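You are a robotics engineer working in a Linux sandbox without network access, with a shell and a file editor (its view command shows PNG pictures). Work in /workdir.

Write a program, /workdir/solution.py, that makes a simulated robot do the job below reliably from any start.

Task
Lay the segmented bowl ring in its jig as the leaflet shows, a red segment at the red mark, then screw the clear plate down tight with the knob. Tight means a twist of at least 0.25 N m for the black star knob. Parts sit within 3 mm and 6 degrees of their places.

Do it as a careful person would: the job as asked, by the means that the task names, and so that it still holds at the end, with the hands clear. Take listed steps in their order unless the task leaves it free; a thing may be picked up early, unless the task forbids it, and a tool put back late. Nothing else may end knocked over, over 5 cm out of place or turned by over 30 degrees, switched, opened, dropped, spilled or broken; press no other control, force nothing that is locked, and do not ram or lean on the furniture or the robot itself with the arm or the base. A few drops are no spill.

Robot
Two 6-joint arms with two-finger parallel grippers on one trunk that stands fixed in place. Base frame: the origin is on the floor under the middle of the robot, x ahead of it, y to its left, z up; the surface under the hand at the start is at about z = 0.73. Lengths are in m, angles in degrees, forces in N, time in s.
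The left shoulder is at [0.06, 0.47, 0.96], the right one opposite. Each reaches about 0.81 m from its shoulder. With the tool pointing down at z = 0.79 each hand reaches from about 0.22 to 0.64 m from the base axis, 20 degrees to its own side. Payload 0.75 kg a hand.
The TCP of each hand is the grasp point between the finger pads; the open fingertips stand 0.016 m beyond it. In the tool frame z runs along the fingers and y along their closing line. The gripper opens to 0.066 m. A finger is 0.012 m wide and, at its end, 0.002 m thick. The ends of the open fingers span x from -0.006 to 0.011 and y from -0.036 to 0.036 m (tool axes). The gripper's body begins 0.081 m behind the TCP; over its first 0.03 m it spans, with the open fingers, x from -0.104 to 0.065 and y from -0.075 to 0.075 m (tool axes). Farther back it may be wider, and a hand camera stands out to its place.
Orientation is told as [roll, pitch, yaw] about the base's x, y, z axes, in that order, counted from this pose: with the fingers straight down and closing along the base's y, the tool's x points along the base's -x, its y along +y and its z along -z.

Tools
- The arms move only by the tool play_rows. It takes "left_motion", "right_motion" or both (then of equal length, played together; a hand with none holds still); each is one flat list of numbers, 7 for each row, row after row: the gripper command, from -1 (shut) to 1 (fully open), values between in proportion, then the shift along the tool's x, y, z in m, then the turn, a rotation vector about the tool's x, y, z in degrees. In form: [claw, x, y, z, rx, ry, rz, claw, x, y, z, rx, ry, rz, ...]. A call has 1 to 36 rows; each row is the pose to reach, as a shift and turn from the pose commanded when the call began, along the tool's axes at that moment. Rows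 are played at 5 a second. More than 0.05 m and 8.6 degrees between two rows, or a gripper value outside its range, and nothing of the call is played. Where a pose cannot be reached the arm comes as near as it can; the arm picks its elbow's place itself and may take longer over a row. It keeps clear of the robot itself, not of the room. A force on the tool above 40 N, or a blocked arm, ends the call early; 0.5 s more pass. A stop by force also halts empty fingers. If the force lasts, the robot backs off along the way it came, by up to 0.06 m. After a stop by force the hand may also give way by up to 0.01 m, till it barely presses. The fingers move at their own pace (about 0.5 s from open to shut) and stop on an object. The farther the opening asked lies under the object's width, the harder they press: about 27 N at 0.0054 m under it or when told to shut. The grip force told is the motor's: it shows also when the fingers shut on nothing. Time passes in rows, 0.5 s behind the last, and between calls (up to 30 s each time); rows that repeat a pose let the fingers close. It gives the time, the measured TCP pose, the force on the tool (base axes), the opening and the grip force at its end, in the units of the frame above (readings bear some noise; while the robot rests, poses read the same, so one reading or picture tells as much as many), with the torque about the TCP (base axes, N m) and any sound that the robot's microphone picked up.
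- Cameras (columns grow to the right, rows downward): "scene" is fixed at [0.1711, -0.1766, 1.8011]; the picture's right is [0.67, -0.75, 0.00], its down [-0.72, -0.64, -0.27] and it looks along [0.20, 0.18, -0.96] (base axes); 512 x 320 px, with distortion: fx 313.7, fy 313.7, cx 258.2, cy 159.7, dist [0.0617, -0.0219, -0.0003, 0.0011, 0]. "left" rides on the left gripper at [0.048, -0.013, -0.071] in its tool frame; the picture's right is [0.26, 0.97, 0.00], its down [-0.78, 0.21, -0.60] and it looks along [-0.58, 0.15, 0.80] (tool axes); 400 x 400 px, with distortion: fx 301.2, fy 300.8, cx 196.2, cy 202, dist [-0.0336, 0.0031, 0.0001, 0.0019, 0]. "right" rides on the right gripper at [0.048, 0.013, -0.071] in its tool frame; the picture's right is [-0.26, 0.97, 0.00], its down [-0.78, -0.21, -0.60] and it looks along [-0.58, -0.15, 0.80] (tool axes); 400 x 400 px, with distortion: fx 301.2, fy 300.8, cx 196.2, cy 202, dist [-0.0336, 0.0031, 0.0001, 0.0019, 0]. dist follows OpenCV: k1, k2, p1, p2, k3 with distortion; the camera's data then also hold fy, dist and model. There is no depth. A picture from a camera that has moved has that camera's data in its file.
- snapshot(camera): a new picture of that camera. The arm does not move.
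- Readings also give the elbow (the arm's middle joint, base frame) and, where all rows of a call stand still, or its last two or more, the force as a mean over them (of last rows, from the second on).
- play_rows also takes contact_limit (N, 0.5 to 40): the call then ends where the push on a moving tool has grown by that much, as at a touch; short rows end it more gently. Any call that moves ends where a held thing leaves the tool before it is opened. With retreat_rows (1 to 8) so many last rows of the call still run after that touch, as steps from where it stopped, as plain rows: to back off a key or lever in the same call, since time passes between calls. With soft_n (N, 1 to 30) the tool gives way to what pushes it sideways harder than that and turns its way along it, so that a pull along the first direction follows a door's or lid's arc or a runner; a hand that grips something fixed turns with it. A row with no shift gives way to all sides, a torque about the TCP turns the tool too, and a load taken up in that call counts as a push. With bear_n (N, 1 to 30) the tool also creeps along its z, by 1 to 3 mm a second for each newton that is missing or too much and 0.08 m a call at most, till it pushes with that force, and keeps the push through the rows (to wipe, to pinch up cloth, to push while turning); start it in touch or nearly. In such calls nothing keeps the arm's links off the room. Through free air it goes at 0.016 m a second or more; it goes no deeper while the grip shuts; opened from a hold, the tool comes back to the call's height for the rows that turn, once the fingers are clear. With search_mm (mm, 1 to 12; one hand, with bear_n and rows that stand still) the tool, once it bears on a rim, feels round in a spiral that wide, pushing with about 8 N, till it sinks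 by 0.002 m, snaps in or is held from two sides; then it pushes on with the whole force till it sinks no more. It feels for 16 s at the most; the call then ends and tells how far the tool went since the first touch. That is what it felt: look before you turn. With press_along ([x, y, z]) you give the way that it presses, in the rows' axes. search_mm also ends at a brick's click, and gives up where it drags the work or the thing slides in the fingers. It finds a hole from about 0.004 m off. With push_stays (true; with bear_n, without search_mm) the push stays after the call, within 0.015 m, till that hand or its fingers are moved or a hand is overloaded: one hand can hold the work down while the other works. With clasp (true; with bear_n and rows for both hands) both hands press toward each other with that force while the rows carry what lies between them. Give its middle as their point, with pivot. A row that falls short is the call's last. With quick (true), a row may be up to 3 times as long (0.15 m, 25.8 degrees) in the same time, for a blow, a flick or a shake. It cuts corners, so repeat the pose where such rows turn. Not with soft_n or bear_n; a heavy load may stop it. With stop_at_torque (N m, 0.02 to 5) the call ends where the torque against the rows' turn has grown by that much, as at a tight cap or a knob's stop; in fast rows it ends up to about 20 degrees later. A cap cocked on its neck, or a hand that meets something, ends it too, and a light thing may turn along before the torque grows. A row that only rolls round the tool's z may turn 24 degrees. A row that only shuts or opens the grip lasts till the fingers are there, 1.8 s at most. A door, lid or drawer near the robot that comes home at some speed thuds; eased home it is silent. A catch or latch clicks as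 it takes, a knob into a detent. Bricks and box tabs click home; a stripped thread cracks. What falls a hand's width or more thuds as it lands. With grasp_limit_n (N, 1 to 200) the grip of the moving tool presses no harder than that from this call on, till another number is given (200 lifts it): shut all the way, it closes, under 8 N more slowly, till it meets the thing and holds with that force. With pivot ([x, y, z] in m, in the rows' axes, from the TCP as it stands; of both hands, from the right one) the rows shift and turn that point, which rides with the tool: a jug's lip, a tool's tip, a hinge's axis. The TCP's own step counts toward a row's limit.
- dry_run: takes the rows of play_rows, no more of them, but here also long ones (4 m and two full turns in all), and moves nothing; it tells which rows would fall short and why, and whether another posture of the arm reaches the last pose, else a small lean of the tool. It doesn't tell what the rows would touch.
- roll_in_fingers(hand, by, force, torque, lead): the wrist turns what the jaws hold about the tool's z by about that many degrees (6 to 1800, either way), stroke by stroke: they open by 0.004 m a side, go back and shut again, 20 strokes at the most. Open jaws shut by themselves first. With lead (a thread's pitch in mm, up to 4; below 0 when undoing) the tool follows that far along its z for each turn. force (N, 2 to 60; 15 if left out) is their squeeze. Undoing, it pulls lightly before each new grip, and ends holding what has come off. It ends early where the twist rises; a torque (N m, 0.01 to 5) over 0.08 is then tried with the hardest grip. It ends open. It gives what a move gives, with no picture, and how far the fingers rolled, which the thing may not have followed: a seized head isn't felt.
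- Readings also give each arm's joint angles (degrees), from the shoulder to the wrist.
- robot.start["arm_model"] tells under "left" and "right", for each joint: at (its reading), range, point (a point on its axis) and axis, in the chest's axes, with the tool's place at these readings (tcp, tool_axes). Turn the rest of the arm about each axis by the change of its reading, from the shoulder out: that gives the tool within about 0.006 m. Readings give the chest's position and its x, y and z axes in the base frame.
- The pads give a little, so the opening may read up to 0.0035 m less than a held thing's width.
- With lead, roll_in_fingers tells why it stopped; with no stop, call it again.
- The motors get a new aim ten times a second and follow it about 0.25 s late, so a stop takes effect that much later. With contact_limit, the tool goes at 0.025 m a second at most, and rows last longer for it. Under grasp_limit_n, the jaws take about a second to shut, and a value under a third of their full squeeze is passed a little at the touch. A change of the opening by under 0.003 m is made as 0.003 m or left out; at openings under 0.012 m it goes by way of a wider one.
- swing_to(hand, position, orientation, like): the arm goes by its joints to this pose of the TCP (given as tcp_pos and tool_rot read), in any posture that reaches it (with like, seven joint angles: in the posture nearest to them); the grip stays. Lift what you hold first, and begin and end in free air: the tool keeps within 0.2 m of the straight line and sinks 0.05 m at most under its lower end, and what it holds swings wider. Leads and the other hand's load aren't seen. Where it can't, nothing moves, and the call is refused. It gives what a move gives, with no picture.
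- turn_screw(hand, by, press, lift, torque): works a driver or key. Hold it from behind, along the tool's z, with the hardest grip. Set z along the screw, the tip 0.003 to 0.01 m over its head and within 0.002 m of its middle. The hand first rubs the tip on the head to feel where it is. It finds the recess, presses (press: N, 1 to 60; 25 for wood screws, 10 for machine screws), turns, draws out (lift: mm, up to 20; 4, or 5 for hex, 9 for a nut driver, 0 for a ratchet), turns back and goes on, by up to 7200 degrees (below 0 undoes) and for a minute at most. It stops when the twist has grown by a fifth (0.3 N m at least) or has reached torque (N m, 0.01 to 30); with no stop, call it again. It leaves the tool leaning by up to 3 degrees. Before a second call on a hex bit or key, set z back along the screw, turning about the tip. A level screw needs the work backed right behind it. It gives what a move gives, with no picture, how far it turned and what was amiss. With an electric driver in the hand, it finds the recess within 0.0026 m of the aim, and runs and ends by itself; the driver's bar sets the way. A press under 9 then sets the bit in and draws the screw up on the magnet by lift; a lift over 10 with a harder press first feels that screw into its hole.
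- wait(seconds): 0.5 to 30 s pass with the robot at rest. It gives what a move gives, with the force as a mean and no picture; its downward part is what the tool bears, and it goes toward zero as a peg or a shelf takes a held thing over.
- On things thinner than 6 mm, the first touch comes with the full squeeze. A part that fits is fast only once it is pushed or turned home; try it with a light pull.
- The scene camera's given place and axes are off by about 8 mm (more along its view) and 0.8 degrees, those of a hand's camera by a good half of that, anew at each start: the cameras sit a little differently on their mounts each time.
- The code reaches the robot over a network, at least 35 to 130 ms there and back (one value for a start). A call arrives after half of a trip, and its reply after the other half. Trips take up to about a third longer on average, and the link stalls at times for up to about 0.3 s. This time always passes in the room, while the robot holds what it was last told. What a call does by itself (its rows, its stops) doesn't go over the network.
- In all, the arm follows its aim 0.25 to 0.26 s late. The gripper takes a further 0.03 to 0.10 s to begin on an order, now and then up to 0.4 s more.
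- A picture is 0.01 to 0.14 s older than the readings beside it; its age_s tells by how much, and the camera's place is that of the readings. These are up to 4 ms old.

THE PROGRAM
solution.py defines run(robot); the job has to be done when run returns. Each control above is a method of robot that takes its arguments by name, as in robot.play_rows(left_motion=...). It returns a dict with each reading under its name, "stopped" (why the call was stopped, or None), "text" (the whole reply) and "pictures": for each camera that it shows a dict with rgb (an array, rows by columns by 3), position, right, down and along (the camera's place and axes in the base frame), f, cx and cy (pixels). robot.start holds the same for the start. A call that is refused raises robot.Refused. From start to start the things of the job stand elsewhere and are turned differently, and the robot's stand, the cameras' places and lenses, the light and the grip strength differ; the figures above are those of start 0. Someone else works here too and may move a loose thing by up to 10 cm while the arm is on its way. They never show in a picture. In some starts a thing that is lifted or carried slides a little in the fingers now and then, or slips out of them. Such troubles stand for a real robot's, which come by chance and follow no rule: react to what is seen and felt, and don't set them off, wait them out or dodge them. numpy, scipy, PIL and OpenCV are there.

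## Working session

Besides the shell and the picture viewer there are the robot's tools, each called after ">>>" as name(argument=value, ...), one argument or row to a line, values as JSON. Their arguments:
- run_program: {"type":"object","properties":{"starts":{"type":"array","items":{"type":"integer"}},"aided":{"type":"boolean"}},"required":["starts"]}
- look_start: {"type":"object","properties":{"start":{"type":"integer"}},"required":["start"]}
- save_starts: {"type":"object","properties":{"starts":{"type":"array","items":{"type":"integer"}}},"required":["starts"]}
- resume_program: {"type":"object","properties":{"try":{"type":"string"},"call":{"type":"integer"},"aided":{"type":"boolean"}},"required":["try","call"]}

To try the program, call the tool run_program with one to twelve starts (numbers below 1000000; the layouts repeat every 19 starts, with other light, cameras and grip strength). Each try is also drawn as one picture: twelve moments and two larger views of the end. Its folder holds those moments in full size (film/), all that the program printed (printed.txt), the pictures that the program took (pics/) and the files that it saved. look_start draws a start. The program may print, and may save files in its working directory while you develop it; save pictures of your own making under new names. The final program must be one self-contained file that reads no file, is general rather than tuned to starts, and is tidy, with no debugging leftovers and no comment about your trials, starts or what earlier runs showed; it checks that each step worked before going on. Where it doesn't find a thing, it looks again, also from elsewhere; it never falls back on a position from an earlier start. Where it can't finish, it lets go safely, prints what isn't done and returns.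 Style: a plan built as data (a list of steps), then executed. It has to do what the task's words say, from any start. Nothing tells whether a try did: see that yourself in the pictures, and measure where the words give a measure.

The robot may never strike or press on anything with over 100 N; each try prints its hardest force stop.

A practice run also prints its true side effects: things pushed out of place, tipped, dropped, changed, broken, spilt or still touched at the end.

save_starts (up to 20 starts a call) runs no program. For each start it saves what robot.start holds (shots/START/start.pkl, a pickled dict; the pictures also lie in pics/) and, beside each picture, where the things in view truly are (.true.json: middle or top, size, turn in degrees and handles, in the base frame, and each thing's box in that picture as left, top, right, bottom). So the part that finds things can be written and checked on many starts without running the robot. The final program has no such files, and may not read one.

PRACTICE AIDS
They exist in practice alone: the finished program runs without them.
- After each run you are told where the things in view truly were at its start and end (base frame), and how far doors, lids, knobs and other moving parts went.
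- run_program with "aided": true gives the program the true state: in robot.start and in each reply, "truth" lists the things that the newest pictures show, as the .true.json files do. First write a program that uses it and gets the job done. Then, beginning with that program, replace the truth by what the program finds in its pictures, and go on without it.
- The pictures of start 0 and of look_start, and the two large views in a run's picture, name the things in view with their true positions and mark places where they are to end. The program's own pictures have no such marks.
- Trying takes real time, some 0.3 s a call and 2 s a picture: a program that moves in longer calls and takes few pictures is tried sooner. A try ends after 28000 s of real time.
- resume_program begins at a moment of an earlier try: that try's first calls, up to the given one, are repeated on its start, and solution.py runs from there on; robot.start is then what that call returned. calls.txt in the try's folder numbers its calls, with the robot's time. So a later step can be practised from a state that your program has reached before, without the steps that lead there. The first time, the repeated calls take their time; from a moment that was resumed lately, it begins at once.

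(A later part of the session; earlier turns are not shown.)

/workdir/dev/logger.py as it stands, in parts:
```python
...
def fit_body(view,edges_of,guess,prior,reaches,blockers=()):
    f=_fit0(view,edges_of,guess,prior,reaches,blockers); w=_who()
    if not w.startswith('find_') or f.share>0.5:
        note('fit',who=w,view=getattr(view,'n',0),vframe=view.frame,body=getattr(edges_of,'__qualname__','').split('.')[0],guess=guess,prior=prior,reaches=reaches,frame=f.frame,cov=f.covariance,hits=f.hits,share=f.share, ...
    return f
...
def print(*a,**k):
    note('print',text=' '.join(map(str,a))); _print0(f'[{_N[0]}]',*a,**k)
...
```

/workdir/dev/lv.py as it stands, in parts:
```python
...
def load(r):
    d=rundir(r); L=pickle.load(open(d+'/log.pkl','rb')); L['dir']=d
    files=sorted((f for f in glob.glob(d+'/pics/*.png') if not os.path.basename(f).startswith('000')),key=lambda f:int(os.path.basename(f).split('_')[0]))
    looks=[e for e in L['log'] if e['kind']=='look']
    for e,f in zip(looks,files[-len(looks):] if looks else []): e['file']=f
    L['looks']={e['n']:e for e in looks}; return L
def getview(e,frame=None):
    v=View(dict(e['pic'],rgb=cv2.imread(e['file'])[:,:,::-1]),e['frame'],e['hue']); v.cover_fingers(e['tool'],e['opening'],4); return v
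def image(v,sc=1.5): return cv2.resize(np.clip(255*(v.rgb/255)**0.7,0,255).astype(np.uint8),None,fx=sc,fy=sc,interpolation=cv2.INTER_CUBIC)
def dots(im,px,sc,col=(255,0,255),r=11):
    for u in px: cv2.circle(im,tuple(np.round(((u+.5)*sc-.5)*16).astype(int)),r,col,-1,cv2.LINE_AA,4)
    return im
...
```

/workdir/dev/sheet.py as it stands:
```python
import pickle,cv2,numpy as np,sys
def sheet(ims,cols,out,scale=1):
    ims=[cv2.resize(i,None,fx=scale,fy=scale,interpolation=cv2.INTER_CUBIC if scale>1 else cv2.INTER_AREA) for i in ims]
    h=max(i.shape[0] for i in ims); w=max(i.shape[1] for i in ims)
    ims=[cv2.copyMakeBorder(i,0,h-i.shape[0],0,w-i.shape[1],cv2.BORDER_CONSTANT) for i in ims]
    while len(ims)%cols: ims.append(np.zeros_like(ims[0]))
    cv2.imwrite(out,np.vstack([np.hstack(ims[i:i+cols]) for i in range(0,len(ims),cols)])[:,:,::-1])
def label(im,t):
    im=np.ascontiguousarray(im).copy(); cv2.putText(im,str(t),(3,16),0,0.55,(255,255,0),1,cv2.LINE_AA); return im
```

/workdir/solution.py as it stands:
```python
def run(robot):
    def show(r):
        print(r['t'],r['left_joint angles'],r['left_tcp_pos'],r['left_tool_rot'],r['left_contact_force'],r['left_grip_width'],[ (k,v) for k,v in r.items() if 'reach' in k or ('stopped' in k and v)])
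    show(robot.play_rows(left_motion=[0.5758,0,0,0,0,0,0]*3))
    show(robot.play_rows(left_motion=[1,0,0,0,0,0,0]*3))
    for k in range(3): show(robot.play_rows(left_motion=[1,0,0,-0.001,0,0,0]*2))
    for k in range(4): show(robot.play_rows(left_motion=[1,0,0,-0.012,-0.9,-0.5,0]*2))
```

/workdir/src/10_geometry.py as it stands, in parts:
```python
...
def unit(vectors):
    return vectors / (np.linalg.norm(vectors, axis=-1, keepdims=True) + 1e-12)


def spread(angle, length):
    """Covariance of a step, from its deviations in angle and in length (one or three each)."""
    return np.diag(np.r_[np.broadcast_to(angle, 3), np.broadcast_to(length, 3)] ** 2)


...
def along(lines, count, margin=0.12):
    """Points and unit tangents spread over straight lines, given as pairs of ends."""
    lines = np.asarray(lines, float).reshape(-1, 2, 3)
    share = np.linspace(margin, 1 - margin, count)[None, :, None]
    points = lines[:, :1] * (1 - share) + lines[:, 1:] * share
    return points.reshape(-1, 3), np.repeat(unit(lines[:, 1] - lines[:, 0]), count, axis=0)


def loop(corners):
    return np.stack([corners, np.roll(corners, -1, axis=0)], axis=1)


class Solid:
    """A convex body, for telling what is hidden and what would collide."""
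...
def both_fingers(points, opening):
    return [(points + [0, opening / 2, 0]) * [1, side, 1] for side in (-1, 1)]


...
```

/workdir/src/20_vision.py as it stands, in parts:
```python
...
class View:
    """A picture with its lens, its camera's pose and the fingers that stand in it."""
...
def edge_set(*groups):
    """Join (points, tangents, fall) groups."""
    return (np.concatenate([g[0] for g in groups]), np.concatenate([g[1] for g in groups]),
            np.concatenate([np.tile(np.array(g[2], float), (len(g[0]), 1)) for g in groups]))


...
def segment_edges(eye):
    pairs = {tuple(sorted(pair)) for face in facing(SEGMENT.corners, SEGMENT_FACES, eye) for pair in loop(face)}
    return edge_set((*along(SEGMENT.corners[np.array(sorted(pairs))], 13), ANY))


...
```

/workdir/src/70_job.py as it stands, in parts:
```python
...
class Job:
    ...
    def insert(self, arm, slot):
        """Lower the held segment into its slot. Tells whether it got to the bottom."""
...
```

```bash
cd /workdir && python3 dev/lv.py 026_start40 311 319 | cut -c1-150;  python3 dev/lv.py 026_start45 88 99 | cut -c1-150; python3 - <<'E'
import sys; sys.path.insert(0,'/workdir/dev'); sys.argv=['x']
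from lv import *
ims=[]
for r,ns in [('026_start40',[312,321,330]),('026_start45',[88,96,102])]:
    L=load(r)
    for n in ns:
        n=min(L['looks'],key=lambda k:abs(k-n)); e=L['looks'][n]; im=image(getview(e),1.1)
        for f in L['log']:
            if f['kind']=='fit' and f['n']==n and f['body'].startswith('seg'): last=f
        dots(im,last['pts'],1.1)
        ims.append(label(im,f"{r} {n} {e['who'][:12]}"))
sheet(ims,3,'a.png')
E
```

```text
311 r travel<insert<lay<attempt              at [-58.8 -36.3  60.1] miss [-0.   0.   0.  -1.1 -0.3  1. ] 
312 r LOOK insert<lay<attempt<run open 24.8
312   fit segment_edges check_hold<insert<lay<att 34 0.65 d [ 0.  -0.1  0.   0.1  0.   0.2]
312   fit segment_edges check_hold<insert<lay<att 33 0.63 d [-0.  -0.2  0.   0.4  0.  -2.3]
312   fit segment_edges check_hold<insert<lay<att 34 0.65 d [ 0.  -0.4 -0.   2.4 -0.  -4.8]
312   fit segment_edges check_hold<insert<lay<att 42 0.81 d [ 0.  -3.1 -0.   0.9  0.1 -0.7]
312   fit jig_edges sight_jig<insert<lay<atte 72 0.97 d [-0.1 -0.   0.1  0.   0.4  1.1]
312   fit jig_edges sight_jig<insert<lay<atte 74 0.96 d [ 0.   0.   0.1 -0.1  0.4  0.6]
313 r glide<insert<lay<attempt               at [-59.8 -33.2  49.4] miss [ 0.2  0.1  0.2 -2.   2.  -1.6] 
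314 r glide<insert<lay<attempt               at [-55.4 -32.3  44.7] miss [ 0.8 -0.7  0.2  2.4  2.9 10.7] 
315 r glide<insert<lay<attempt               at [-49.8 -31.8  42.4] miss [ 0.5 -0.4 -0.1  2.9  0.4  9.4] 
316 r glide<insert<lay<attempt               at [-47.6 -31.2  35.2] miss [ 0.5 -1.  -0.4  5.1  1.  11.2] 
316 PRINT slot 1 right tilt 0 left [ 4.89  0.88 10.2 ]
317 r glide<insert<lay<attempt               at [-47.6 -31.3  35.2] miss [ 0.7 -0.9 -0.2  5.1  0.9 11.2] 
317 PRINT   wiggled [ 4.87  0.76 10.19]
318 r glide<insert<lay<attempt               at [-46.9 -30.8  35.1] miss [ 0.8 -0.8 -0.5  5.7  1.4 11.1] 
318 PRINT   wiggled [ 5.57  1.23 10.18]
319 r rise<insert<lay<attempt                at [-47.  -30.1  62.7] miss [ 0.1  0.3 -0.  -0.   0.7 -2.5] 
88 r LOOK insert<lay<attempt<run open 25.0
88   fit segment_edges check_hold<insert<lay<att 40 0.77 d [-0.  -0.   0.   0.1 -0.   2.8]
88   fit jig_edges sight_jig<insert<lay<atte 82 0.99 d [ 0.2 -0.2 -0.1  0.4 -0.1  0.2]
88   fit jig_edges sight_jig<insert<lay<atte 83 1.00 d [ 0.  -0.1 -0.1  0.4 -0.1 -0. ]
89 r glide<insert<lay<attempt               at [ 32.5 -52.5  52.7] miss [-0.   0.3  0.3 -1.   0.  -0.9] 
90 r glide<insert<lay<attempt               at [ 32.9 -52.3  37.6] miss [ 0.1  0.1  0.3 -0.6  0.2  0.9] 
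91 r glide<insert<lay<attempt               at [ 34.9 -51.6  31.1] miss [ 0.2 -0.2 -0.1  1.3  1.   4.5] 
91 PRINT slot 4 right tilt 0 left [1.28 0.91 3.45]
92 r glide<insert<lay<attempt               at [ 35.  -51.2  32.2] miss [ 0.2 -0.3  0.1  1.5  1.3  5.6] 
92 PRINT   wiggled [1.45 1.29 4.54]
93 r glide<insert<lay<attempt               at [ 37.5 -49.9  39.3] miss [ 0.7 -0.8 -0.1  4.   2.7 12.7] 
93 PRINT   wiggled [ 3.78  2.48 11.54]
94 r rise<insert<lay<attempt                at [ 38.  -49.8  69.7] miss [-0.1 -0.   0.1  0.4  0.1  0.4] 
95 r travel<insert<lay<attempt              at [ 33.4 -52.7  62.9] miss [-0.   0.1 -0.1  0.2 -0.3  1.2] 
96 r LOOK insert<lay<attempt<run open 25.0
96   fit segment_edges check_hold<insert<lay<att 38 0.73 d [-0.   0.1  0.  -0.8 -0.   0.4]
96   fit jig_edges sight_jig<insert<lay<atte 83 1.00 d [ 0.1 -0.1 -0.   0.2 -0.1  0.2]
96   fit jig_edges sight_jig<insert<lay<atte 82 0.99 d [ 0.  -0.  -0.   0.2 -0.1  0. ]
97 r glide<insert<lay<attempt               at [ 35.2 -50.9  52.7] miss [ 0.1 -0.1 -0.1  1.2  1.3 -1.5] 
98 r glide<insert<lay<attempt               at [ 35.1 -52.   39.2] miss [ 0.2 -0.1 -0.   1.   0.2  1.9] 
99 r glide<insert<lay<attempt               at [ 35.3 -51.6  30.4] miss [ 0.1 -0.2 -0.   1.3  0.7  3.2] 
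99 PRINT slot 4 right tilt 0 left [1.27 0.63 2.12]
```

View /workdir/dev/a.png

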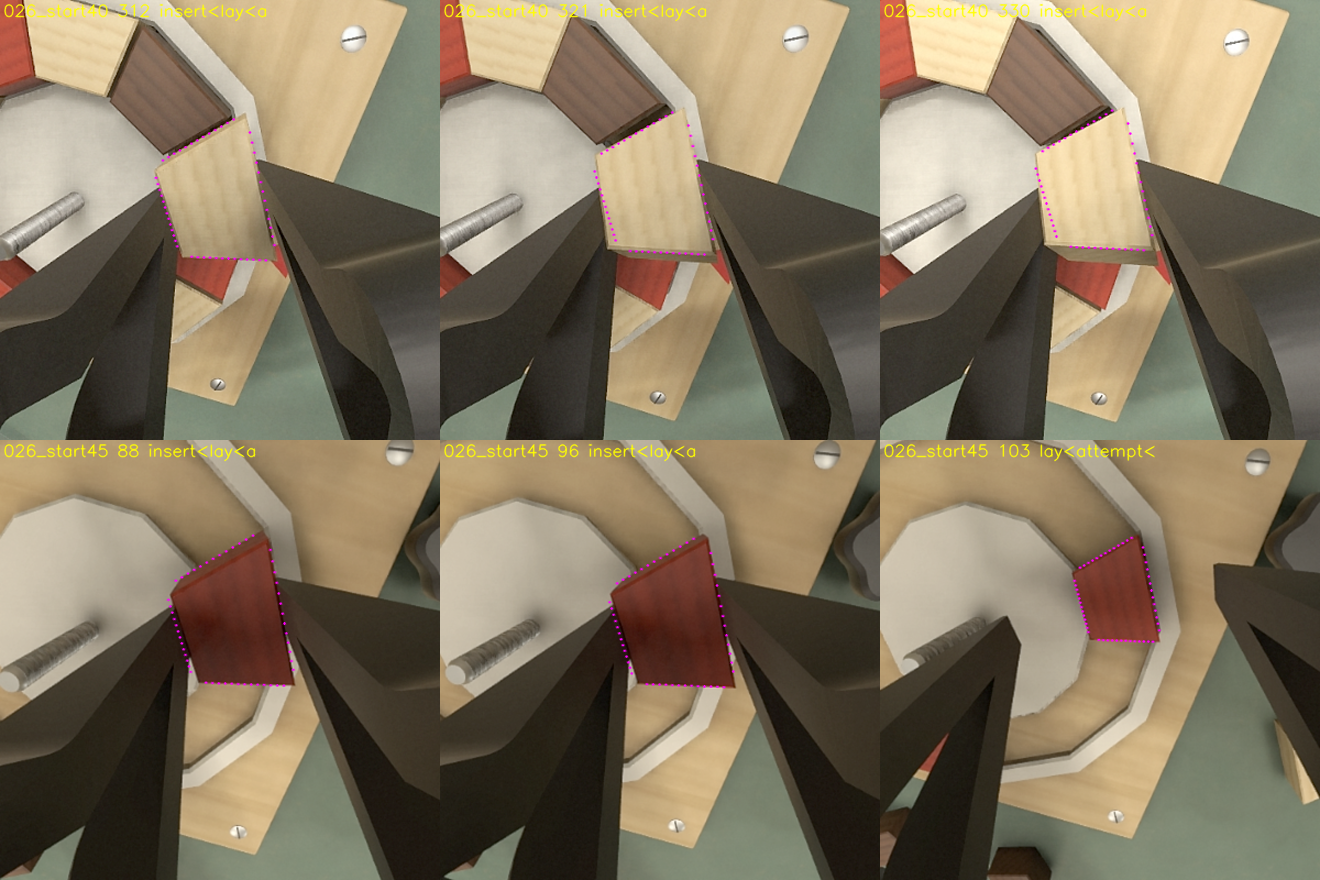

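```bash
cd /workdir && cat > dev/t22.py <<'E'
from lv import *
import pickle
def old_edges(eye): return segment_edges(eye)
def make(inner,lim):
    def edges(eye):
        C=SEGMENT.corners; fac={}
        for face in SEGMENT_FACES:
            f=unit(np.cross(C[face[1]]-C[face[0]],C[face[2]]-C[face[1]]))@unit(eye-C[face[0]])
            for p in loop(face): fac.setdefault(tuple(sorted(p)),[]).append(f)
        pairs=[p for p,f in fac.items() if (min(f)<0<max(f) or min(f)>inner) and abs(unit(C[p[0]]-C[p[1]])@unit(eye))<lim]
        return edge_set((*along(C[np.array(pairs)],13),ANY))
    return edges
cases=[]
for d in sorted(glob.glob('../runs/02[56]*')):
    L=load(os.path.basename(d)); seen=set()
    for e in L['log']:
        if e['kind']=='fit' and e['who'].startswith('check_hold<pick') and e['body']=='segment_edges' and e['n'] not in seen:
            seen.add(e['n']); lk=L['looks'][e['n']]; cases.append((lk,e['guess']))
print(len(cases))
V=[(View(getview(lk).picture,lk['mount']),lk,g) for lk,g in cases]
for name,ed in [('old',old_edges),('.12 1',make(.12,1.1)),('.12 .93',make(.12,.93)),('.2 .93',make(.2,.93)),('.2 .85',make(.2,.85)),('.3 .9',make(.3,.9))]:
    A=[]
    for v,lk,g in V:
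        fingers=[Solid(c) for c in both_fingers(FINGER,lk['opening']+MM)]
        down=np.r_[0,0,0,-lk['tool'][2,:3]]*[1,1,1,1,0,1]
        pinched=spread((.5*DEG,0,.5*DEG),(0,.3*MM,0)); sl=spread((0,1.2*DEG,0),(1.2*MM,0,MM))+np.outer(down,down)*(2*MM)**2
        f=fit_body(v,ed,g,pinched+sl,(11,8,6,6),fingers); f2=fit_body(v,ed,g,pinched+16*sl,(11,8,6,6),fingers)
        A.append([f.share,f.hits,*(gap(f.frame,g)/U)[[1,3,4,5]],f2.share,*(gap(f2.frame,g)/U)[[1,3,4,5]]])
    A=np.array(A); np.set_printoptions(precision=2)
    print(f'{name:8}','<.7: %d <.5: %d minhits %d'%((A[:,0]<.7).sum(),(A[:,0]<.5).sum(),A[:,1].min()),A.mean(0),A.std(0))
E
python3 dev/t22.py
```

```text
316
old      <.7: 22 <.5: 0 minhits 31 [ 0.85 66.8  -0.17 -0.21  0.01  0.44  0.86 -0.35 -0.35  0.    0.59] [ 0.08 19.37  0.21  0.52  0.1   0.46  0.07  1.08  0.6   0.09  0.62]
.12 1    <.7: 4 <.5: 0 minhits 33 [ 0.89 69.34 -0.16 -0.3  -0.01  0.54  0.9  -0.16 -0.43 -0.01  0.71] [ 0.08 12.36  0.23  0.52  0.08  0.43  0.07  0.96  0.57  0.09  0.51]
.12 .93  <.7: 9 <.5: 0 minhits 32 [ 0.89 61.   -0.14 -0.32 -0.01  0.57  0.91  0.06 -0.54 -0.02  0.83] [ 0.09 17.65  0.26  0.49  0.08  0.43  0.07  1.15  0.59  0.08  0.57]
.2 .93   <.7: 9 <.5: 0 minhits 32 [ 0.89 59.11 -0.13 -0.33 -0.01  0.57  0.91  0.07 -0.54 -0.02  0.84] [ 0.09 17.5   0.23  0.5   0.08  0.42  0.07  1.16  0.59  0.08  0.56]
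.2 .85   <.7: 10 <.5: 0 minhits 32 [ 0.89 48.08 -0.14 -0.42 -0.01  0.7   0.91  0.22 -0.69 -0.01  1.05] [0.1  8.71 0.29 0.49 0.08 0.42 0.08 1.24 0.58 0.07 0.53]
.3 .9    <.7: 9 <.5: 0 minhits 32 [ 0.89 52.9  -0.1  -0.35 -0.01  0.6   0.91 -0.06 -0.56 -0.01  0.89] [ 0.09 14.16  0.2   0.49  0.08  0.42  0.07  1.22  0.59  0.08  0.55]
```

```bash
cd /workdir && ls && ls src dev && wc -l src/*.py && cat build.sh
```

```text
build.sh
dev
pics
runs
shots
solution.py
src
start0
dev:
a.png
b.png
cams004.pkl
col.pkl
e10.py
e11.py
e12.py
e2.py
e3.py
e4.py
e5.py
e6.py
e7.py
e8.py
e9.py
ed.py
explib.py
fit2.py
fit3.py
fit4.py
fit5.py
fit6.py
fit7.py
fit8.py
fitjig.py
geo.py
kin.py
lay.py
logger.py
lv.py
mont.py
poses005.pkl
resume.py
sheet.py
sm.py
state.py
t1.py
t10.py
t11.py
t12.py
t13.py
t14.py
t15.py
t16.py
t17.py
t18.py
t19.py
t2.py
t20.py
t21.py
t22.py
t3.py
t4.py
t5.py
t6.py
t7.py
t8.py
t9.py

src:
10_geometry.py
20_vision.py
30_kinematics.py
40_bench.py
50_arm.py
60_planning.py
70_job.py
  192 src/10_geometry.py
  347 src/20_vision.py
   95 src/30_kinematics.py
  119 src/40_bench.py
  204 src/50_arm.py
  184 src/60_planning.py
  417 src/70_job.py
 1558 total
#!/bin/bash
# usage: build.sh [final | extra dev files...]
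cd /workdir
if [ "$1" = final ]; then cat src/*.py > solution.py; else cat src/*.py "$@" dev/logger.py > solution.py; fi
python3 -c "import ast;ast.parse(open('solution.py').read())" && wc -l solution.py
```

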